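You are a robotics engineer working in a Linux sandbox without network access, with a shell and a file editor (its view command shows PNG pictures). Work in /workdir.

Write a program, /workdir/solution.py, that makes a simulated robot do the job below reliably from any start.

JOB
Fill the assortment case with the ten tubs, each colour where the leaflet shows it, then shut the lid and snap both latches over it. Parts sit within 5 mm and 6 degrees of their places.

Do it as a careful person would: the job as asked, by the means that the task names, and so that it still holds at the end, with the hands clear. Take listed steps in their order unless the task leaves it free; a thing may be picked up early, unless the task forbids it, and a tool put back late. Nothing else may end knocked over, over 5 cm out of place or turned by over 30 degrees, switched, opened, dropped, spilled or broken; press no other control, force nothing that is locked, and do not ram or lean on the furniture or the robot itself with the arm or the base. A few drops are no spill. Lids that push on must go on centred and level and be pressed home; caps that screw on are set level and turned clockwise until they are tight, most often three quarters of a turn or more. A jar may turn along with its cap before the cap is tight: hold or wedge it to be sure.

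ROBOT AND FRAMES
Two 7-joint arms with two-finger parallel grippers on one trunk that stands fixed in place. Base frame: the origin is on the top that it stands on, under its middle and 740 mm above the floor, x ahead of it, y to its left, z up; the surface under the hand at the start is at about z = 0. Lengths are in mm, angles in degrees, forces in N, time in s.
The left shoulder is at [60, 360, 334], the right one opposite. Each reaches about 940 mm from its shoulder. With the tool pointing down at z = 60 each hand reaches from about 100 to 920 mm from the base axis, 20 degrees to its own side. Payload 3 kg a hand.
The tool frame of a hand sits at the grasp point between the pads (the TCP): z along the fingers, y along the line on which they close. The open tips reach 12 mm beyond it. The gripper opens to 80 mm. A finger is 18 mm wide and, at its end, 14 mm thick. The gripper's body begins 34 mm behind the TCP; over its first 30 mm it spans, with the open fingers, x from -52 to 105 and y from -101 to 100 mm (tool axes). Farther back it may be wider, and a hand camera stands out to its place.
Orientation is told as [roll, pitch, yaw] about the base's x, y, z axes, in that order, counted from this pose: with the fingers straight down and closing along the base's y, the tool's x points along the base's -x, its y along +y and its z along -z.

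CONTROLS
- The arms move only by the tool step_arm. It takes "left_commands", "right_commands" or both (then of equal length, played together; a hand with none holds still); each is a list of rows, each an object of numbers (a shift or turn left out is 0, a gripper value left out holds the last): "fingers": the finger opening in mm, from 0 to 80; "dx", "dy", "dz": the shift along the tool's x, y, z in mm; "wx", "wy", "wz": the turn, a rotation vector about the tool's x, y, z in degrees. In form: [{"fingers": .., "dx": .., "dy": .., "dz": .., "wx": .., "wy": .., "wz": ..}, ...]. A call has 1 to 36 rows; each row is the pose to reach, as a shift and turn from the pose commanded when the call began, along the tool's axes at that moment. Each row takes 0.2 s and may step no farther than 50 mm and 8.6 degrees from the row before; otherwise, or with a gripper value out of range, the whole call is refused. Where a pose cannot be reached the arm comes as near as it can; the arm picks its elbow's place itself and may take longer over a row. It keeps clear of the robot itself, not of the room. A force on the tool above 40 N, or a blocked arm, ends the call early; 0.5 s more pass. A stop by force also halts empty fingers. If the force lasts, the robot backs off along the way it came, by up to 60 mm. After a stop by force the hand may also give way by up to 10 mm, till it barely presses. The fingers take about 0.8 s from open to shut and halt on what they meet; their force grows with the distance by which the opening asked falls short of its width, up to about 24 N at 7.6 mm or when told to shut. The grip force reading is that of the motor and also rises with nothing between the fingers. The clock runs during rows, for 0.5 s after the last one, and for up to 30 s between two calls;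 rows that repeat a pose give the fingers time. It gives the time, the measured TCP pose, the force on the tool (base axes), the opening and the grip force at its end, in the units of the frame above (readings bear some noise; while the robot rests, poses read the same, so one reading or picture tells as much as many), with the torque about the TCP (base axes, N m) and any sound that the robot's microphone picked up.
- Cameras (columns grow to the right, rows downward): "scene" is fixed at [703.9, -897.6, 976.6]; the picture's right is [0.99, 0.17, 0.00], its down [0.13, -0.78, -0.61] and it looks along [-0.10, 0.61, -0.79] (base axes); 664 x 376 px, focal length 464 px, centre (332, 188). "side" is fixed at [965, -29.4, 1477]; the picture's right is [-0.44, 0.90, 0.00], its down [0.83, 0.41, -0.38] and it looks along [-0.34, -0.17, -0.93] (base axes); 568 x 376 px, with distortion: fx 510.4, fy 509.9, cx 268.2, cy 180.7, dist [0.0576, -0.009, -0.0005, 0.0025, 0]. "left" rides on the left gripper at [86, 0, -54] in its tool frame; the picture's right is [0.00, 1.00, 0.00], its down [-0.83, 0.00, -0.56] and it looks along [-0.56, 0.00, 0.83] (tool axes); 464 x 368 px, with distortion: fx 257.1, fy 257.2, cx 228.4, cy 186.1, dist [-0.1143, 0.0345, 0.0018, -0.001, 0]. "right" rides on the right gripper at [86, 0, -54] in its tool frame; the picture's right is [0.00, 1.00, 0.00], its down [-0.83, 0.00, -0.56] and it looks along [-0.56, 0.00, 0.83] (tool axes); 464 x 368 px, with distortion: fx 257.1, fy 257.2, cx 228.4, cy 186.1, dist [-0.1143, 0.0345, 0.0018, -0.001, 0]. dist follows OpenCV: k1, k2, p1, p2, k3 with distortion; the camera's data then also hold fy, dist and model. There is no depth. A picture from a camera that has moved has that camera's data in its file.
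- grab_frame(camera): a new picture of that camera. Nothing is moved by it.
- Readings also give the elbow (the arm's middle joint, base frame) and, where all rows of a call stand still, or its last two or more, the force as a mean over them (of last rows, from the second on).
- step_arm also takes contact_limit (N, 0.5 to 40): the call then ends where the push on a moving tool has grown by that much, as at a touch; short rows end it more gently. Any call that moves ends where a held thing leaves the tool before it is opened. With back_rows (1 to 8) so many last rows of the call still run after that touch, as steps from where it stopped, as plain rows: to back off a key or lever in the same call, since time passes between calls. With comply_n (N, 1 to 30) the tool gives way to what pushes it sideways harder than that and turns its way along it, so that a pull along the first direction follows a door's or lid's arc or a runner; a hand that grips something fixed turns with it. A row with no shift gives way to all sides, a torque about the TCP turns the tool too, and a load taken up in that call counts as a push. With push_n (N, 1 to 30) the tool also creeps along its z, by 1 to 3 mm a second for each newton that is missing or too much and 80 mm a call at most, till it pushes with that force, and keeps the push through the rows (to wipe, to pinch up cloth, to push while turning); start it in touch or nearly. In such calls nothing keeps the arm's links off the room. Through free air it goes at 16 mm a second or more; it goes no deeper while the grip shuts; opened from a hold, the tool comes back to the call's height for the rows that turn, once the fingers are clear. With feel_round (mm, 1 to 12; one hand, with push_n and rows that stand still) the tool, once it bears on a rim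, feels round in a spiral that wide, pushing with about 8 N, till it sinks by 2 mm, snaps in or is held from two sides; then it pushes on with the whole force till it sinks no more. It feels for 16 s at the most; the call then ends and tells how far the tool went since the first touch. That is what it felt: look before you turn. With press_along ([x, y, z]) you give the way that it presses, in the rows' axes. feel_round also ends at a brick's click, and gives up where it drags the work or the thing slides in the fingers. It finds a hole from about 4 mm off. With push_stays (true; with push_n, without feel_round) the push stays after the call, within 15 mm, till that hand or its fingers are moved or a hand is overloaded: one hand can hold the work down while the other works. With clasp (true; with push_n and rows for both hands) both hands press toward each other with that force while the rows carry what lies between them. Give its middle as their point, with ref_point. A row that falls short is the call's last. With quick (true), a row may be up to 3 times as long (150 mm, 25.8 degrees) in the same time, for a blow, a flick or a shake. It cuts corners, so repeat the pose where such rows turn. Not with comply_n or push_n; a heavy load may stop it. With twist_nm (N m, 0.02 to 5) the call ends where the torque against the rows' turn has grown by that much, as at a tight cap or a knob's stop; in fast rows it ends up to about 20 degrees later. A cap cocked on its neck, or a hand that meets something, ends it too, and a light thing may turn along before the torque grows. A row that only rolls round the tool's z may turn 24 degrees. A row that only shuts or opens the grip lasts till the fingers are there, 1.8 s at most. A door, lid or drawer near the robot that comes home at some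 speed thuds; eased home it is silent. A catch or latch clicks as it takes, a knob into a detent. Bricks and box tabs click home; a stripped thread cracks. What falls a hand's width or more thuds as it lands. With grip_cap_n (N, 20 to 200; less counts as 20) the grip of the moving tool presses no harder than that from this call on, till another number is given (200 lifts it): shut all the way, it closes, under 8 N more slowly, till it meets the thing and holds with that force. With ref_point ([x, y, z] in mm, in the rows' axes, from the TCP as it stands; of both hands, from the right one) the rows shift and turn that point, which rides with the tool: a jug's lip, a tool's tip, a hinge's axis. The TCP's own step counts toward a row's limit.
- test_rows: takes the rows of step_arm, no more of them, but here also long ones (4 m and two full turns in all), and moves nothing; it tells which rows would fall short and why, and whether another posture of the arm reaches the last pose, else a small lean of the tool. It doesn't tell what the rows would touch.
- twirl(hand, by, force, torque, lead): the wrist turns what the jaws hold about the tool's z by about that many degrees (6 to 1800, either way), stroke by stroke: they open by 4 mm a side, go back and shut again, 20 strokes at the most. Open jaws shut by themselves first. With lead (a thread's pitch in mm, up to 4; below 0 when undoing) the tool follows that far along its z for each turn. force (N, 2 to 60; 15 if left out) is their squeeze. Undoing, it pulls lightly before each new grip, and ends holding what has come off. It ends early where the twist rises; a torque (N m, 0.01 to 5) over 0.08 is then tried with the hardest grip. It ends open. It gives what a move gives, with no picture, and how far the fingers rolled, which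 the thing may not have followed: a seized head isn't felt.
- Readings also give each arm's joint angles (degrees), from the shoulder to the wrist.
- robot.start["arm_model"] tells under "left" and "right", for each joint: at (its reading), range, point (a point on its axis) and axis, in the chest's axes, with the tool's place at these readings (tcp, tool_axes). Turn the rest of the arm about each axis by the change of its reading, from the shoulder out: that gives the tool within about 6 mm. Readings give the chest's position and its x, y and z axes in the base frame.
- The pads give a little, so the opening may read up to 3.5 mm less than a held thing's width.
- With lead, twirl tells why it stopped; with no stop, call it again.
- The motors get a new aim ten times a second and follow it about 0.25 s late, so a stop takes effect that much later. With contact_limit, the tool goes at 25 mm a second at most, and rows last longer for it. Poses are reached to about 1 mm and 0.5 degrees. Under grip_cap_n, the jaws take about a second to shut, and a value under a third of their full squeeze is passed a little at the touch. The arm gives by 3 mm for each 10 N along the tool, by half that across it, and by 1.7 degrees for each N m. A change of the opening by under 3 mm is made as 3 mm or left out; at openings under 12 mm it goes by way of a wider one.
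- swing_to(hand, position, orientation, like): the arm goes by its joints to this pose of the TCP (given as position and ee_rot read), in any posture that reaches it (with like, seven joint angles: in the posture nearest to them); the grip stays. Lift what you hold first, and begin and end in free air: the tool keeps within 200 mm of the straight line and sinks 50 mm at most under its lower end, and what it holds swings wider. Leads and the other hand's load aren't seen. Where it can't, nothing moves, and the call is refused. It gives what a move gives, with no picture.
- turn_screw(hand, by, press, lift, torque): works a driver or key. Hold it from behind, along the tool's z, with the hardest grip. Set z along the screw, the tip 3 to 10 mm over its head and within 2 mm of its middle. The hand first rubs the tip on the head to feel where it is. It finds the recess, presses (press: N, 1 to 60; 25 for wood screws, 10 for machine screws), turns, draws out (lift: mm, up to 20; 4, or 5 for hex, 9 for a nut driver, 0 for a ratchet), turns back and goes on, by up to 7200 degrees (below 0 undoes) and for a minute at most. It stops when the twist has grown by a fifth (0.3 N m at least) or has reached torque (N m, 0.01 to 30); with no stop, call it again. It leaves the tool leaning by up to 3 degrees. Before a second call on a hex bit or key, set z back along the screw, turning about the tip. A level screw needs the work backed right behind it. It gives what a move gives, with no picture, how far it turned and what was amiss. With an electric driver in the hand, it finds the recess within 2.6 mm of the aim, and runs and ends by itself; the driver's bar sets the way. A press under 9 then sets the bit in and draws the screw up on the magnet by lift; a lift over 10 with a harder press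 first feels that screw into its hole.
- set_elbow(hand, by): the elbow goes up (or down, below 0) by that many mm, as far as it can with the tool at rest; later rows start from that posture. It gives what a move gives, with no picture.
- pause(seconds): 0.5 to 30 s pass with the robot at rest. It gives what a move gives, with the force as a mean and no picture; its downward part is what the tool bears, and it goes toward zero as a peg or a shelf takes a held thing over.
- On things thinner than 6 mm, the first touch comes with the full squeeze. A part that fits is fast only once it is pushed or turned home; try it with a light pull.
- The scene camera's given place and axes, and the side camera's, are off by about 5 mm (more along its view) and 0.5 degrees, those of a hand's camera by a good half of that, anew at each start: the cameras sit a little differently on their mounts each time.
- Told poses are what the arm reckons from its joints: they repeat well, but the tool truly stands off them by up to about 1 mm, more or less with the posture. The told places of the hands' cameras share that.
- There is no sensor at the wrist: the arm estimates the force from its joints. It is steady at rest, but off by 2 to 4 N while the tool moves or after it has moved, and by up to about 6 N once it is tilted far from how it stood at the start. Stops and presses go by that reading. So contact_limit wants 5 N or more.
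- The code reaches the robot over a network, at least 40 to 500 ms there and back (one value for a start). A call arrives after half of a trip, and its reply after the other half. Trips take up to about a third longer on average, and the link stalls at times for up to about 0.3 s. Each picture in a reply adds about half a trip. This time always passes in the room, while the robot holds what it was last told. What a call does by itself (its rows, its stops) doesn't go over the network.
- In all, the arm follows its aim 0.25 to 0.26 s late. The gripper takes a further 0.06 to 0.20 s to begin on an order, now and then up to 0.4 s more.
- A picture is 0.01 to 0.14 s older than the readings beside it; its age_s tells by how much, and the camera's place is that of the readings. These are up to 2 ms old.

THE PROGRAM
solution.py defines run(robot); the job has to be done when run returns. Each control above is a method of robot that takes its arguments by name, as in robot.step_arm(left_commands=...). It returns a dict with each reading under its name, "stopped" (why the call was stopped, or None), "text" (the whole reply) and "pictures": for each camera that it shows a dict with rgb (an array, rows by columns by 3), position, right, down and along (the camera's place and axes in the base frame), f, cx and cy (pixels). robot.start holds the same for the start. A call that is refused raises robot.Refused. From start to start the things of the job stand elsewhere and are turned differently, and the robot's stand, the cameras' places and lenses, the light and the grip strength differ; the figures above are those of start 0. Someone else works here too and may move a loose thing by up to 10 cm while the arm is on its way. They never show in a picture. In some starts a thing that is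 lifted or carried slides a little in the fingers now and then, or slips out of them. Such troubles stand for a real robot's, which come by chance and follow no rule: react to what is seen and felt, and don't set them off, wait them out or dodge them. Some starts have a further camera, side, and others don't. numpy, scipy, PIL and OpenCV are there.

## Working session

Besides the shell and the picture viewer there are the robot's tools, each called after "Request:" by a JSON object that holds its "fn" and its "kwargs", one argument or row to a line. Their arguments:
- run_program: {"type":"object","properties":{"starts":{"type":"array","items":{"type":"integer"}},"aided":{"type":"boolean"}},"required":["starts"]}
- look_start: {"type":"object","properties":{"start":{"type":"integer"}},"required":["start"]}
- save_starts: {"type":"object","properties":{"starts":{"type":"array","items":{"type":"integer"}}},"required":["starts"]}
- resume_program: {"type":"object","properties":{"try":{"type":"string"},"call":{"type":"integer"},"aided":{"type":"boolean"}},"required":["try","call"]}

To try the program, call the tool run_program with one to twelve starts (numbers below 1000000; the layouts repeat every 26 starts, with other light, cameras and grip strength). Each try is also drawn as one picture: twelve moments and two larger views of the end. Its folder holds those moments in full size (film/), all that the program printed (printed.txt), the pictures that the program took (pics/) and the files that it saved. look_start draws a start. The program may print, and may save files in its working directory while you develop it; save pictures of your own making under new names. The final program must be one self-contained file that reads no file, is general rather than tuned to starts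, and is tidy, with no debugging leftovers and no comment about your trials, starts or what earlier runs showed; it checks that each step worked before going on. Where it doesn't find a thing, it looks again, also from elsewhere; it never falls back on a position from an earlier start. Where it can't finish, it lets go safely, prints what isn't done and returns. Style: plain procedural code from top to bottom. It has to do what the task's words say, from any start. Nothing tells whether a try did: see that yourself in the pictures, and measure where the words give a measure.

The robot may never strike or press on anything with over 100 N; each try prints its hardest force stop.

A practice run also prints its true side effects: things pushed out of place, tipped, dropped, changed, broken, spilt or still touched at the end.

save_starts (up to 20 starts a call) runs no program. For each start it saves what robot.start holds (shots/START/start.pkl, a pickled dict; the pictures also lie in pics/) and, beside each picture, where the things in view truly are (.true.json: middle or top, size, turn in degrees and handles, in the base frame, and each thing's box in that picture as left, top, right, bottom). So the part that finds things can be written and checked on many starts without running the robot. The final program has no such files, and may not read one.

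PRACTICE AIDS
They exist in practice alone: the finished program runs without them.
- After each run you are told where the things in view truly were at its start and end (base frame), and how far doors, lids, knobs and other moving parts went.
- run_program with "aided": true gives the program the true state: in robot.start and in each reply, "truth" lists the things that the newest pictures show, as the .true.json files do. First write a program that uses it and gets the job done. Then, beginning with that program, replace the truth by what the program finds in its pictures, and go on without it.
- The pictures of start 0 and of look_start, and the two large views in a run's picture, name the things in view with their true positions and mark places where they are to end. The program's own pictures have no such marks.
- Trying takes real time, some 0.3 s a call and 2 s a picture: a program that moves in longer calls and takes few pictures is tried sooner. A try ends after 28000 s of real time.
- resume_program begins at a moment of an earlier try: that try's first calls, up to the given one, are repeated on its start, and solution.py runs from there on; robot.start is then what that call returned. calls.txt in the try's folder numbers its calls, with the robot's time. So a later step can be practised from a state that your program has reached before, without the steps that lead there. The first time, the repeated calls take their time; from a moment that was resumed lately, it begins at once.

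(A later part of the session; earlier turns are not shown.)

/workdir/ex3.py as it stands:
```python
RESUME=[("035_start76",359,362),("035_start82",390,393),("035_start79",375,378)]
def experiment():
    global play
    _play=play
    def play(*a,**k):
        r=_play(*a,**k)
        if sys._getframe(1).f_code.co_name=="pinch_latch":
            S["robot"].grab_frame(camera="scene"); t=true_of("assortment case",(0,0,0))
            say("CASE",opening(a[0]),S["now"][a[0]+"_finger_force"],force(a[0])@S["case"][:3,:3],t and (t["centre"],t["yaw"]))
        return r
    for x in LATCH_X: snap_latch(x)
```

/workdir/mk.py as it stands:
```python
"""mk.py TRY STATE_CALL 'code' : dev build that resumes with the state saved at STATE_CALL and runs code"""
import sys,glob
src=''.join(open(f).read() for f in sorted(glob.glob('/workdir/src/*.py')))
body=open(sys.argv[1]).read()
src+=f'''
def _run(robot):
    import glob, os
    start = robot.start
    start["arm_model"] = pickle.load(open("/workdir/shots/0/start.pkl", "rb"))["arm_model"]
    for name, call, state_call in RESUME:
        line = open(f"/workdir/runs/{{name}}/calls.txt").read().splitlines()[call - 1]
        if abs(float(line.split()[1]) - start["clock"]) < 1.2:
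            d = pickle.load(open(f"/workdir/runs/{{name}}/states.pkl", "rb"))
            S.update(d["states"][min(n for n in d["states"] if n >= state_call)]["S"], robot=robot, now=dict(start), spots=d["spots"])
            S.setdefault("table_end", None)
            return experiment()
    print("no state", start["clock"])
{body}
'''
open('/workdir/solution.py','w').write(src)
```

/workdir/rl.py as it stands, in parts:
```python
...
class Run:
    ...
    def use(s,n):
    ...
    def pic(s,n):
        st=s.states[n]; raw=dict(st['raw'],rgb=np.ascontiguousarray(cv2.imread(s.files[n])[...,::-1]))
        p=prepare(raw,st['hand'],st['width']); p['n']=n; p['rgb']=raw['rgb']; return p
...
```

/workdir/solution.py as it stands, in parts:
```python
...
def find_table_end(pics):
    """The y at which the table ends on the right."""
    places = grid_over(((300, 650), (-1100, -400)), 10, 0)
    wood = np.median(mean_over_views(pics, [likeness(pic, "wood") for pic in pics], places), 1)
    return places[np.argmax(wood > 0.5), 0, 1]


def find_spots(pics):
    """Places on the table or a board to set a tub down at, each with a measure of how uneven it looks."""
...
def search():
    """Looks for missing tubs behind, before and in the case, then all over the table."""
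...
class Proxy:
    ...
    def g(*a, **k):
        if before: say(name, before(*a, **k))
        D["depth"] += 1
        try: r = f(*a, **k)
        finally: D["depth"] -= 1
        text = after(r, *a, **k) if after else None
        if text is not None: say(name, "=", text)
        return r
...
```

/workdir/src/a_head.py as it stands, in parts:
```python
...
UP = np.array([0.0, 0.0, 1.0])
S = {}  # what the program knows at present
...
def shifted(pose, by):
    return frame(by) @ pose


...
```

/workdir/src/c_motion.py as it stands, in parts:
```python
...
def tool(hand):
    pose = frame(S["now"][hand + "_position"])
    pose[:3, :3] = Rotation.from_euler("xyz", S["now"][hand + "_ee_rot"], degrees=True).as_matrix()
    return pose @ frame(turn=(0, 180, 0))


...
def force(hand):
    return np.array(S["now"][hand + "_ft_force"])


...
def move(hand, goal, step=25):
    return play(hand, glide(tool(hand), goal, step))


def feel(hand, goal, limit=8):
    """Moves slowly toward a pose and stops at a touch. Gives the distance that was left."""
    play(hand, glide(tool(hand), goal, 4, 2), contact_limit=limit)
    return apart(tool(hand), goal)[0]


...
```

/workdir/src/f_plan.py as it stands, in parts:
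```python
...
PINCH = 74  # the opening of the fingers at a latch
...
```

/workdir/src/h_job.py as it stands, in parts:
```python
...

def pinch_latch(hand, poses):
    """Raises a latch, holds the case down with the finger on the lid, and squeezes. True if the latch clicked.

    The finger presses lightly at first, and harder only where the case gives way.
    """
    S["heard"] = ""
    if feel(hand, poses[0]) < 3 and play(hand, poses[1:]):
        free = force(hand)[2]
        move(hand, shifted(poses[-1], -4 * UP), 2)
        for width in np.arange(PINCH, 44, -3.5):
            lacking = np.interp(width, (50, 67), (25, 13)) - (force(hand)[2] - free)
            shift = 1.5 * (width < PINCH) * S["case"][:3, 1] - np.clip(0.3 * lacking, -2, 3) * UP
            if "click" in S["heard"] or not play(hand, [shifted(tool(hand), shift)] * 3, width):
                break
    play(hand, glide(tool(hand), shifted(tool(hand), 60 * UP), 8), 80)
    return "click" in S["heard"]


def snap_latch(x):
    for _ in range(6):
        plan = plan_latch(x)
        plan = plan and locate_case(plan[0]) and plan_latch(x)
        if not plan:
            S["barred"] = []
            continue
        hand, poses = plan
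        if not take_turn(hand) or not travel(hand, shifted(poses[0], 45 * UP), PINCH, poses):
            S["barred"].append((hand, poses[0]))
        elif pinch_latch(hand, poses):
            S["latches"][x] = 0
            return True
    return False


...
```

Request:
{"fn": "resume_program", "kwargs": {
  "try": "035_start76",
  "call": 359,
  "aided": true
}}

```text
start 76: the program ran to its end; ended at 722 s after 40 calls; force stops 0; side effects: none; picture: runs/036_start76/film.png
truly, at the start (base frame, mm): assortment case middle [430.0, -271.0, 26.0], turned 91.0 degrees; red tub middle [428.0, -465.0, 34.0], turned 32.0 degrees; yellow tub middle [486.0, -711.0, 22.0], turned -157.0 degrees; yellow tub middle [500.0, 97.0, 34.0], turned 48.0 degrees; green tub middle [515.0, -472.0, 34.0], turned 93.0 degrees; white tub middle [392.0, 76.0, 34.0], turned -141.0 degrees; orange tub middle [418.0, -572.0, 34.0], turned 6.0 degrees; blue tub middle [509.0, -599.0, 34.0], turned -89.0 degrees; green tub middle [569.0, -124.0, 28.0], turned 13.0 degrees; blue tub middle [415.0, -88.0, 34.0], turned -19.0 degrees; red tub middle [518.0, 0.0, 34.0], turned 90.0 degrees; right tub board middle [470.0, 0.0, 6.0], turned 90.0 degrees; left tub board middle [470.0, -546.0, 6.0], turned 93.0 degrees; case lid middle [346.0, -272.0, 113.0], turned to 108.0 degrees (shut 0.0, open 108.0); right case latch middle [505.0, -195.0, 35.0], turned to 65.0 degrees (shut 0.0, open 65.0); left case latch middle [506.0, -345.0, 35.0], turned to 65.0 degrees (shut 0.0, open 65.0)
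truly, at the end (base frame, mm): assortment case middle [427.0, -271.0, 26.0], turned 92.0 degrees; red tub middle [455.0, -374.0, 28.0], turned 92.0 degrees; yellow tub middle [455.0, -333.0, 28.0], turned -89.0 degrees; yellow tub middle [452.0, -291.0, 28.0], turned 93.0 degrees; green tub middle [395.0, -252.0, 28.0], turned 92.0 degrees; white tub middle [448.0, -189.0, 28.0], turned -88.0 degrees; orange tub middle [399.0, -354.0, 28.0], turned -88.0 degrees; blue tub middle [397.0, -293.0, 28.0], turned -88.0 degrees; green tub middle [451.0, -250.0, 28.0], turned -88.0 degrees; blue tub middle [393.0, -209.0, 28.0], turned -88.0 degrees; red tub middle [392.0, -169.0, 28.0], turned 92.0 degrees; right case latch middle [483.0, -194.0, 45.0], turned to -0.0 degrees (shut 0.0, open 65.0); case lid middle [426.0, -271.0, 53.0], turned to -0.0 degrees (shut 0.0, open 108.0); left case latch middle [488.0, -344.0, 45.0], turned to -0.0 degrees (shut 0.0, open 65.0); right tub board middle [470.0, 0.0, 6.0], turned 90.0 degrees; assortment leaflet middle [191.0, 4.0, 133.0], turned 85.0 degrees
truly, parts that move: case lid turns from 0 (shut) to 108 (open) degrees: 108 at the start, -0 to 108 on the way, -0 at the end; right case latch turns from 0 (shut) to 65 (open) degrees: 65 at the start, -0 to 65 on the way, -0 at the end; left case latch turns from 0 (shut) to 65 (open) degrees: 65 at the start, -0 to 65 on the way, -0 at the end
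```

```bash
cd /workdir && grep -E "CASE|heard|locate" runs/036_start76/log.txt | cut -c1-120; cat v/tp.out | cut -c1-60
```

```text
   3   662s  locate_case = True q0.80 case [ 427.7 -272. ] 90.4 err[-1.  -0.4] 0.4
   8   674s   CASE 73.5 0.0 [-3.3 -1.3 -1.8] ([430.0, -271.0, 26.0], 90.0)
  11   678s   CASE 73.8 0.8 [-1.4 -0.5 10.8] ([430.0, -271.0, 26.0], 90.0)
  13   680s   CASE 71.7 3.1 [-1.3 -0.4 11.5] ([430.0, -271.0, 26.0], 90.0)
  15   682s   CASE 69.3 9.6 [-3.8 -3.2 10.1] ([430.0, -271.0, 26.0], 90.0)
  16   682s   heard click right w66.9 g10.0 F[5.5, -2.2, 15.4]
  17   685s   CASE 66.9 10.0 [-2.2 -5.5 15.4] ([430.0, -271.0, 26.0], 90.0)
  19   688s   CASE 79.8 0.0 [-2.2  2.3 -1.3] ([430.0, -271.0, 26.0], 90.0)
  22   693s  locate_case = True q0.78 case [ 427.4 -272.1] 90.7 err[-1.1 -0.1] 0.7
  27   705s   CASE 74.1 0.2 [-2.7  0.9 -0.9] ([430.0, -271.0, 26.0], 90.0)
  30   708s   CASE 74.1 1.1 [-4.4  3.3 10.8] ([430.0, -271.0, 26.0], 90.0)
  32   711s   CASE 72.6 8.2 [-5.3 -0.5 11.4] ([430.0, -271.0, 26.0], 90.0)
  34   713s   CASE 69.6 9.4 [-3.9 -4.7 10.3] ([430.0, -271.0, 26.0], 91.0)
  36   716s   CASE 67.5 13.1 [-3.5 -5.9 15.5] ([430.0, -271.0, 26.0], 91.0)
  37   716s   heard click right w59.7 g6.7 F[11.9, -0.6, 17.0]
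  38   718s   CASE 59.7 6.7 [ -0.7 -11.9  17. ] ([428.0, -271.0, 26.0], 92.0)
  40   721s   CASE 79.8 0.1 [-1.2  1.8 -0.1] ([427.0, -271.0, 26.0], 92.0)
0 yaw88 10  => True 10 calls 144 sw 0 t22
1 yaw78 0  => True 0 calls 7 sw 0 t0
2 yaw-175 10  => True 10 calls 154 sw 0 t34
3 yaw-36 10  ora r c40 w55 in15 sw0/0 z155;  gre r c16 w40 F
4 yaw97 10  red r c20 w55 spot[ 394. -670.]t0 sw1/1 z360;  =
5 yaw-174 0  => True 0 calls 7 sw 0 t0
6 yaw90 10  => True 10 calls 145 sw 1 t23
7 yaw176 10  gre l c20 w55 spot[670. 319.]t0 sw0/0 z129;  re
8 yaw157 9  => False 9 calls 138 sw 0 t32
9 yaw-68 10  ora r c43 w55 in17 sw0/0 z270;  => True 10 call
10 yaw95 0  => True 0 calls 7 sw 0 t0
11 yaw84 10  gre r c20 w55 spot[ 549. -439.]t0 sw0/0 z131;  
12 yaw90 10  gre r c11 w55 spot[500. 109.]t0 sw0/0 z190;  =>
13 yaw100 0  => True 0 calls 7 sw 0 t0
14 yaw86 10  blu r c9 w55 spot[470. 111.]t0 sw0/0 z142;  => 
15 yaw15 10  gre r c20 w55 spot[ 657. -658.]t0 sw0/0 z150;  
16 yaw168 0  => True 0 calls 7 sw 0 t0
17 yaw1 10  ora r c36 w55 in13 sw0/0 z156;  blu l c2 w55 spo
18 yaw91 0  => True 0 calls 7 sw 0 t0
19 yaw-47 10  ora r c37 w55 in15 sw0/0 z150;  => True 10 cal
20 yaw93 0  => True 0 calls 7 sw 0 t0
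21 yaw90 0  => True 0 calls 7 sw 0 t0
22 yaw90 0  => True 0 calls 7 sw 0 t0
23 yaw78 0  => True 0 calls 7 sw 0 t0
24 yaw91 0  => True 0 calls 7 sw 0 t0
25 yaw86 0  => True 0 calls 7 sw 0 t0
```

```bash
cd /workdir && python3 - <<'E'
p='src/h_job.py'; s=open(p).read()
old=s[s.index("def pinch_latch"):s.index("def snap_latch")]
new='''def pinch_latch(hand, poses):
    """Raises a latch, holds the case down with the finger on the lid, and squeezes. True if the latch clicked.

    That finger stays on its spot and presses lightly at first, then harder the longer the latch holds out.
    """
    S["heard"], axes = "", S["case"][:3, :3]
    if feel(hand, poses[0]) < 3 and play(hand, poses[1:]):
        free = force(hand)
        move(hand, shifted(poses[-1], -4 * UP), 2)
        for width in np.arange(PINCH, 44, -3.5):
            excess = (force(hand) - free) @ axes - (0, -2, np.interp(width, (53, 70), (25, 14)))
            shift = np.clip(excess * (0, 0.12, 0.3), -3, 2) + (0, 1.1 * (width < PINCH), 0)
            if "click" in S["heard"] or not play(hand, [shifted(tool(hand), axes @ shift)] * 3, width):
                break
    play(hand, [shifted(tool(hand), axes @ (0, -3, rise)) for rise in range(8, 65, 8)], 80)
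    return "click" in S["heard"]


'''
open(p,'w').write(s.replace(old,new))
E
python3 mk.py ex3.py
```

```text
(no output)
```

Request:
{"fn": "resume_program", "kwargs": {
  "try": "035_start76",
  "call": 359,
  "aided": true
}}

```text
start 76: the program ran to its end; ended at 720 s after 38 calls; force stops 0; side effects: none; picture: runs/037_start76/film.png
truly, at the start (base frame, mm): assortment case middle [430.0, -271.0, 26.0], turned 91.0 degrees; red tub middle [428.0, -465.0, 34.0], turned 32.0 degrees; yellow tub middle [486.0, -711.0, 22.0], turned -157.0 degrees; yellow tub middle [500.0, 97.0, 34.0], turned 48.0 degrees; green tub middle [515.0, -472.0, 34.0], turned 93.0 degrees; white tub middle [392.0, 76.0, 34.0], turned -141.0 degrees; orange tub middle [418.0, -572.0, 34.0], turned 6.0 degrees; blue tub middle [509.0, -599.0, 34.0], turned -89.0 degrees; green tub middle [569.0, -124.0, 28.0], turned 13.0 degrees; blue tub middle [415.0, -88.0, 34.0], turned -19.0 degrees; red tub middle [518.0, 0.0, 34.0], turned 90.0 degrees; right tub board middle [470.0, 0.0, 6.0], turned 90.0 degrees; left tub board middle [470.0, -546.0, 6.0], turned 93.0 degrees; case lid middle [346.0, -272.0, 113.0], turned to 108.0 degrees (shut 0.0, open 108.0); right case latch middle [505.0, -195.0, 35.0], turned to 65.0 degrees (shut 0.0, open 65.0); left case latch middle [506.0, -345.0, 35.0], turned to 65.0 degrees (shut 0.0, open 65.0)
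truly, at the end (base frame, mm): assortment case middle [427.0, -271.0, 26.0], turned 90.0 degrees; red tub middle [453.0, -374.0, 28.0], turned 90.0 degrees; yellow tub middle [452.0, -334.0, 28.0], turned -90.0 degrees; yellow tub middle [452.0, -292.0, 28.0], turned 90.0 degrees; green tub middle [395.0, -252.0, 28.0], turned 91.0 degrees; white tub middle [451.0, -189.0, 28.0], turned -89.0 degrees; orange tub middle [397.0, -353.0, 28.0], turned -89.0 degrees; blue tub middle [397.0, -293.0, 28.0], turned -90.0 degrees; green tub middle [452.0, -251.0, 28.0], turned -89.0 degrees; blue tub middle [396.0, -209.0, 28.0], turned -89.0 degrees; red tub middle [394.0, -168.0, 28.0], turned 90.0 degrees; right case latch middle [485.0, -196.0, 45.0], turned to -0.0 degrees (shut 0.0, open 65.0); case lid middle [426.0, -271.0, 53.0], turned to -0.0 degrees (shut 0.0, open 108.0); left case latch middle [486.0, -346.0, 45.0], turned to -0.0 degrees (shut 0.0, open 65.0); right tub board middle [470.0, 0.0, 6.0], turned 90.0 degrees; assortment leaflet middle [191.0, 4.0, 133.0], turned 85.0 degrees
truly, parts that move: case lid turns from 0 (shut) to 108 (open) degrees: 108 at the start, -0 to 108 on the way, -0 at the end; right case latch turns from 0 (shut) to 65 (open) degrees: 65 at the start, 0 to 65 on the way, -0 at the end; left case latch turns from 0 (shut) to 65 (open) degrees: 65 at the start, 0 to 65 on the way, -0 at the end
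```

Request:
{"fn": "resume_program", "kwargs": {
  "try": "035_start82",
  "call": 390,
  "aided": true
}}

```text
start 82: the program ran to its end; ended at 697 s after 42 calls; force stops 1, the hardest at 49 N; side effects: none; picture: runs/038_start82/film.png
truly, at the start (base frame, mm): assortment case middle [487.0, -168.0, 26.0], turned 98.0 degrees; red tub middle [651.0, -455.0, 19.0], turned -10.0 degrees; yellow tub middle [561.0, -613.0, 22.0], turned 25.0 degrees; yellow tub middle [542.0, 184.0, 34.0], turned 100.0 degrees; green tub middle [569.0, -362.0, 34.0], turned 50.0 degrees; white tub middle [469.0, 167.0, 34.0], turned -79.0 degrees; orange tub middle [461.0, -589.0, 27.0], turned -170.0 degrees; blue tub middle [453.0, -488.0, 34.0], turned -98.0 degrees; green tub middle [566.0, 42.0, 34.0], turned 100.0 degrees; blue tub middle [484.0, 56.0, 34.0], turned -71.0 degrees; red tub middle [554.0, 113.0, 34.0], turned 100.0 degrees; case lid middle [404.0, -179.0, 113.0], turned to 108.0 degrees (shut 0.0, open 108.0); right case latch middle [552.0, -84.0, 35.0], turned to 65.0 degrees (shut 0.0, open 65.0); right tub board middle [507.0, 105.0, 6.0], turned 100.0 degrees; assortment leaflet middle [251.0, 109.0, 133.0], turned 82.0 degrees; left case latch middle [572.0, -233.0, 35.0], turned to 65.0 degrees (shut 0.0, open 65.0)
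truly, at the end (base frame, mm): assortment case middle [483.0, -169.0, 26.0], turned 97.0 degrees; red tub middle [519.0, -269.0, 28.0], turned 97.0 degrees; yellow tub middle [516.0, -228.0, 28.0], turned 96.0 degrees; yellow tub middle [511.0, -186.0, 28.0], turned 97.0 degrees; green tub middle [450.0, -152.0, 28.0], turned 96.0 degrees; white tub middle [497.0, -86.0, 28.0], turned -82.0 degrees; orange tub middle [462.0, -254.0, 28.0], turned -83.0 degrees; blue tub middle [455.0, -192.0, 28.0], turned -83.0 degrees; green tub middle [505.0, -146.0, 28.0], turned 97.0 degrees; blue tub middle [445.0, -112.0, 28.0], turned -83.0 degrees; red tub middle [439.0, -72.0, 28.0], turned 98.0 degrees; right case latch middle [532.0, -88.0, 45.0], turned to -0.0 degrees (shut 0.0, open 65.0); case lid middle [482.0, -169.0, 53.0], turned to -0.0 degrees (shut 0.0, open 108.0); left case latch middle [550.0, -236.0, 45.0], turned to -0.0 degrees (shut 0.0, open 65.0); right tub board middle [507.0, 105.0, 6.0], turned 100.0 degrees; assortment leaflet middle [251.0, 109.0, 133.0], turned 82.0 degrees
truly, parts that move: case lid turns from 0 (shut) to 108 (open) degrees: 108 at the start, -0 to 108 on the way, -0 at the end; right case latch turns from 0 (shut) to 65 (open) degrees: 65 at the start, -0 to 65 on the way, -0 at the end; left case latch turns from 0 (shut) to 65 (open) degrees: 65 at the start, -0 to 65 on the way, -0 at the end
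```

```bash
cd /workdir && grep -hE "CASE|heard|STOP" runs/037_start76/log.txt runs/038_start82/log.txt | cut -c1-120; grep locate_case runs/035_start82/log.txt | cut -c1-90 | awk 'NR%3==0'
```

```text
   8   674s   CASE 73.5 0.0 [-3.4 -1.3 -1.5] ([430.0, -271.0, 26.0], 90.0)
  11   678s   CASE 74.1 1.8 [-3.1  1.2 11.9] ([431.0, -271.0, 26.0], 90.0)
  13   680s   CASE 71.4 4.0 [-3.7 -1.5 12. ] ([431.0, -271.0, 26.0], 90.0)
  15   682s   CASE 70.2 10.0 [-3.5 -4.9 14.6] ([430.0, -271.0, 26.0], 90.0)
  16   682s   heard click right w63.3 g0.0 F[5.9, -4.7, 16.2]
  17   685s   CASE 63.3 0.0 [-4.7 -5.9 16.2] ([429.0, -271.0, 26.0], 90.0)
  19   689s   CASE 80.1 0.1 [-2.6  2.  -1.5] ([429.0, -271.0, 26.0], 90.0)
  27   704s   CASE 74.1 0.1 [-3.5  1.4 -1. ] ([429.0, -271.0, 26.0], 90.0)
  30   708s   CASE 74.4 1.0 [-3.8  3.3 11.3] ([429.0, -271.0, 26.0], 90.0)
  32   710s   CASE 72.0 5.5 [-3.   1.3 15.6] ([429.0, -271.0, 26.0], 90.0)
  34   713s   CASE 70.2 9.2 [-1.1 -3.2 10.8] ([429.0, -271.0, 26.0], 90.0)
  35   713s   heard click right w63.6 g0.1 F[7.6, -3.0, 18.2]
  36   716s   CASE 63.6 0.1 [-3.  -7.6 18.2] ([427.0, -271.0, 26.0], 90.0)
  38   719s   CASE 79.5 0.1 [-2.   1.9 -1.8] ([427.0, -271.0, 26.0], 90.0)
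   8   653s   CASE 73.7 0.0 [-0.8 -1.   1.3] ([487.0, -169.0, 26.0], 97.0)
  11   656s   CASE 73.9 1.0 [ 1.5  1.5 11.6] ([487.0, -169.0, 26.0], 97.0)
  13   658s   CASE 71.7 5.8 [-0.1 -0.4 13.6] ([487.0, -169.0, 26.0], 97.0)
  15   661s   CASE 70.0 11.0 [ 0.5 -4.  15.1] ([487.0, -169.0, 26.0], 97.0)
  17   663s   CASE 66.7 10.2 [ 0.2 -1.4 20.6] ([487.0, -169.0, 26.0], 97.0)
  18   663s   heard click right w58.7 g8.1 F[7.1, -0.6, 18.6]
  19   665s   CASE 58.7 8.1 [-1.5 -7.  18.6] ([485.0, -169.0, 26.0], 96.0)
  21   668s   CASE 79.6 0.1 [-0.3 -0.6 -0.9] ([485.0, -169.0, 26.0], 96.0)
  29   682s   CASE 73.7 0.1 [-0.6  0.1  1.6] ([485.0, -169.0, 26.0], 96.0)
  32   686s   CASE 73.7 0.6 [-1.7  0.3 13.7] ([485.0, -169.0, 26.0], 96.0)
  34   687s   CASE 71.7 3.2 [-1.3  0.1 13.9] ([485.0, -169.0, 26.0], 96.0)
  36   690s   CASE 70.0 11.0 [-1.5 -2.2 16.9] ([485.0, -169.0, 26.0], 96.0)
  38   692s   CASE 68.0 14.8 [-1.8 -4.2 16.5] ([485.0, -169.0, 26.0], 96.0)
  39   692s   STOP stopped in row 2 (right hand): force passed its limit at 49
  39   692s   heard click right w58.3 g0.9 F[1.6, -0.7, 2.0]
  40   693s   CASE 58.3 0.9 [-0.9 -1.5  2. ] ([483.0, -169.0, 26.0], 97.0)
  42   696s   CASE 80.1 0.1 [ 0.1 -0.1  0. ] ([483.0, -169.0, 26.0], 97.0)
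 137   232s   locate_case = True q0.81 case [ 484.8 -168.4] 97.2 err[ 0.9 -0.6] 0.2
 188   326s  locate_case = True q0.81 case [ 484.7 -168.4] 97.2 err[ 0.9 -0.5] 0.2
 242   410s   locate_case = True q0.69 case [ 485.2 -169.6] 97.2 err[-0.4 -0.8] 0.2
 312   506s   locate_case = True q0.74 case [ 485.4 -169.3] 97.2 err[-0.1 -1.1] 0.2
 369   593s   locate_case = True q0.79 case [ 485.1 -168.9] 97.3 err[ 0.3 -0.8] 0.3
 393   643s  locate_case = True q0.88 case [ 485.2 -168.5] 97.3 err[ 0.7 -1. ] 0.3
```

```bash
cd /workdir && sed -i 's/np.interp(width, (53, 70), (25, 14))/np.interp(width, (50, 68), (24, 13.5))/' src/h_job.py && cat src/[a-y]_*.py > solution.py && python3 - <<'E'
import ast,re,builtins
s=open('solution.py').read(); t=ast.parse(s)
loads={n.id for n in ast.walk(t) if isinstance(n,ast.Name) and isinstance(n.ctx,ast.Load)}
top=set()
for n in t.body:
    if isinstance(n,ast.FunctionDef): top.add(n.name)
    elif isinstance(n,ast.Assign):
        for x in ast.walk(n):
            if isinstance(x,ast.Name) and isinstance(x.ctx,ast.Store): top.add(x.id)
    elif isinstance(n,(ast.Import,ast.ImportFrom)): top|={a.asname or a.name for a in n.names}
print('unused top',top-loads)
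for f in t.body:
    if isinstance(f,ast.FunctionDef):
        st={n.id for n in ast.walk(f) if isinstance(n,ast.Name) and isinstance(n.ctx,ast.Store)}|{a.arg for g in ast.walk(f) if isinstance(g,ast.arguments) for a in g.args+[x for x in (g.vararg,g.kwarg) if x]}|{g.name for g in ast.walk(f) if isinstance(g,ast.FunctionDef) and g is not f}
        ld={n.id for n in ast.walk(f) if isinstance(n,ast.Name) and isinstance(n.ctx,ast.Load)}
        if st-ld-{'_'}: print(f.name,'unused',st-ld-{'_'})
        if ld-st-top-set(dir(builtins)): print(f.name,'undefined',ld-st-top-set(dir(builtins)))
print(len(s.splitlines()),'lines; longest',max(map(len,s.splitlines())))
print([l for l in s.splitlines() if re.search(r'open\(|pickle|truth|print\(|trial|debug',l)])
E
python3 - <<'E'
import os; os.chdir('/workdir')
from rl import *
for name in ('035_start74','035_start76','035_start86'):
    r=Run(name); ks=list(r.states)[:14]; r.use(list(r.states)[16]); pics=[r.pic(k) for k in ks]
    S['table_end']=find_table_end(pics); sp=find_spots(pics); P=np.array([p for _,p in sp]); print(name,S['table_end'],len(sp),P.min(0),P.max(0))
E
```

```text
unused top {'run'}
1643 lines; longest 135
['            noise, trial = noise.reshape(-1, 6), np.repeat(poses, tries, 0)', '            trial[:, :3, :3] = Rotation.from_rotvec(noise[:, 3:], degrees=True).as_matrix() @ trial[:, :3, :3]', '            trial[:, :3, 3] += noise[:, :3]', '            score = sum(fitness(shape, trial, pic, colour, image, blur) for pic, image in zip(pics, soft))', '            poses, score = trial[best], score[best]', '    print(f"Not done: {undone}." if undone else "Done: ten tubs seated, the lid shut and both latches snapped.")']
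035_start74 -750.0 331 [ 250. -650.    0.] [670. 370.   0.]
035_start76 -840.0 320 [ 250. -740.    0.] [610. 370.   0.]
035_start86 -790.0 333 [ 250. -690.    0.] [670. 390.   0.]
```

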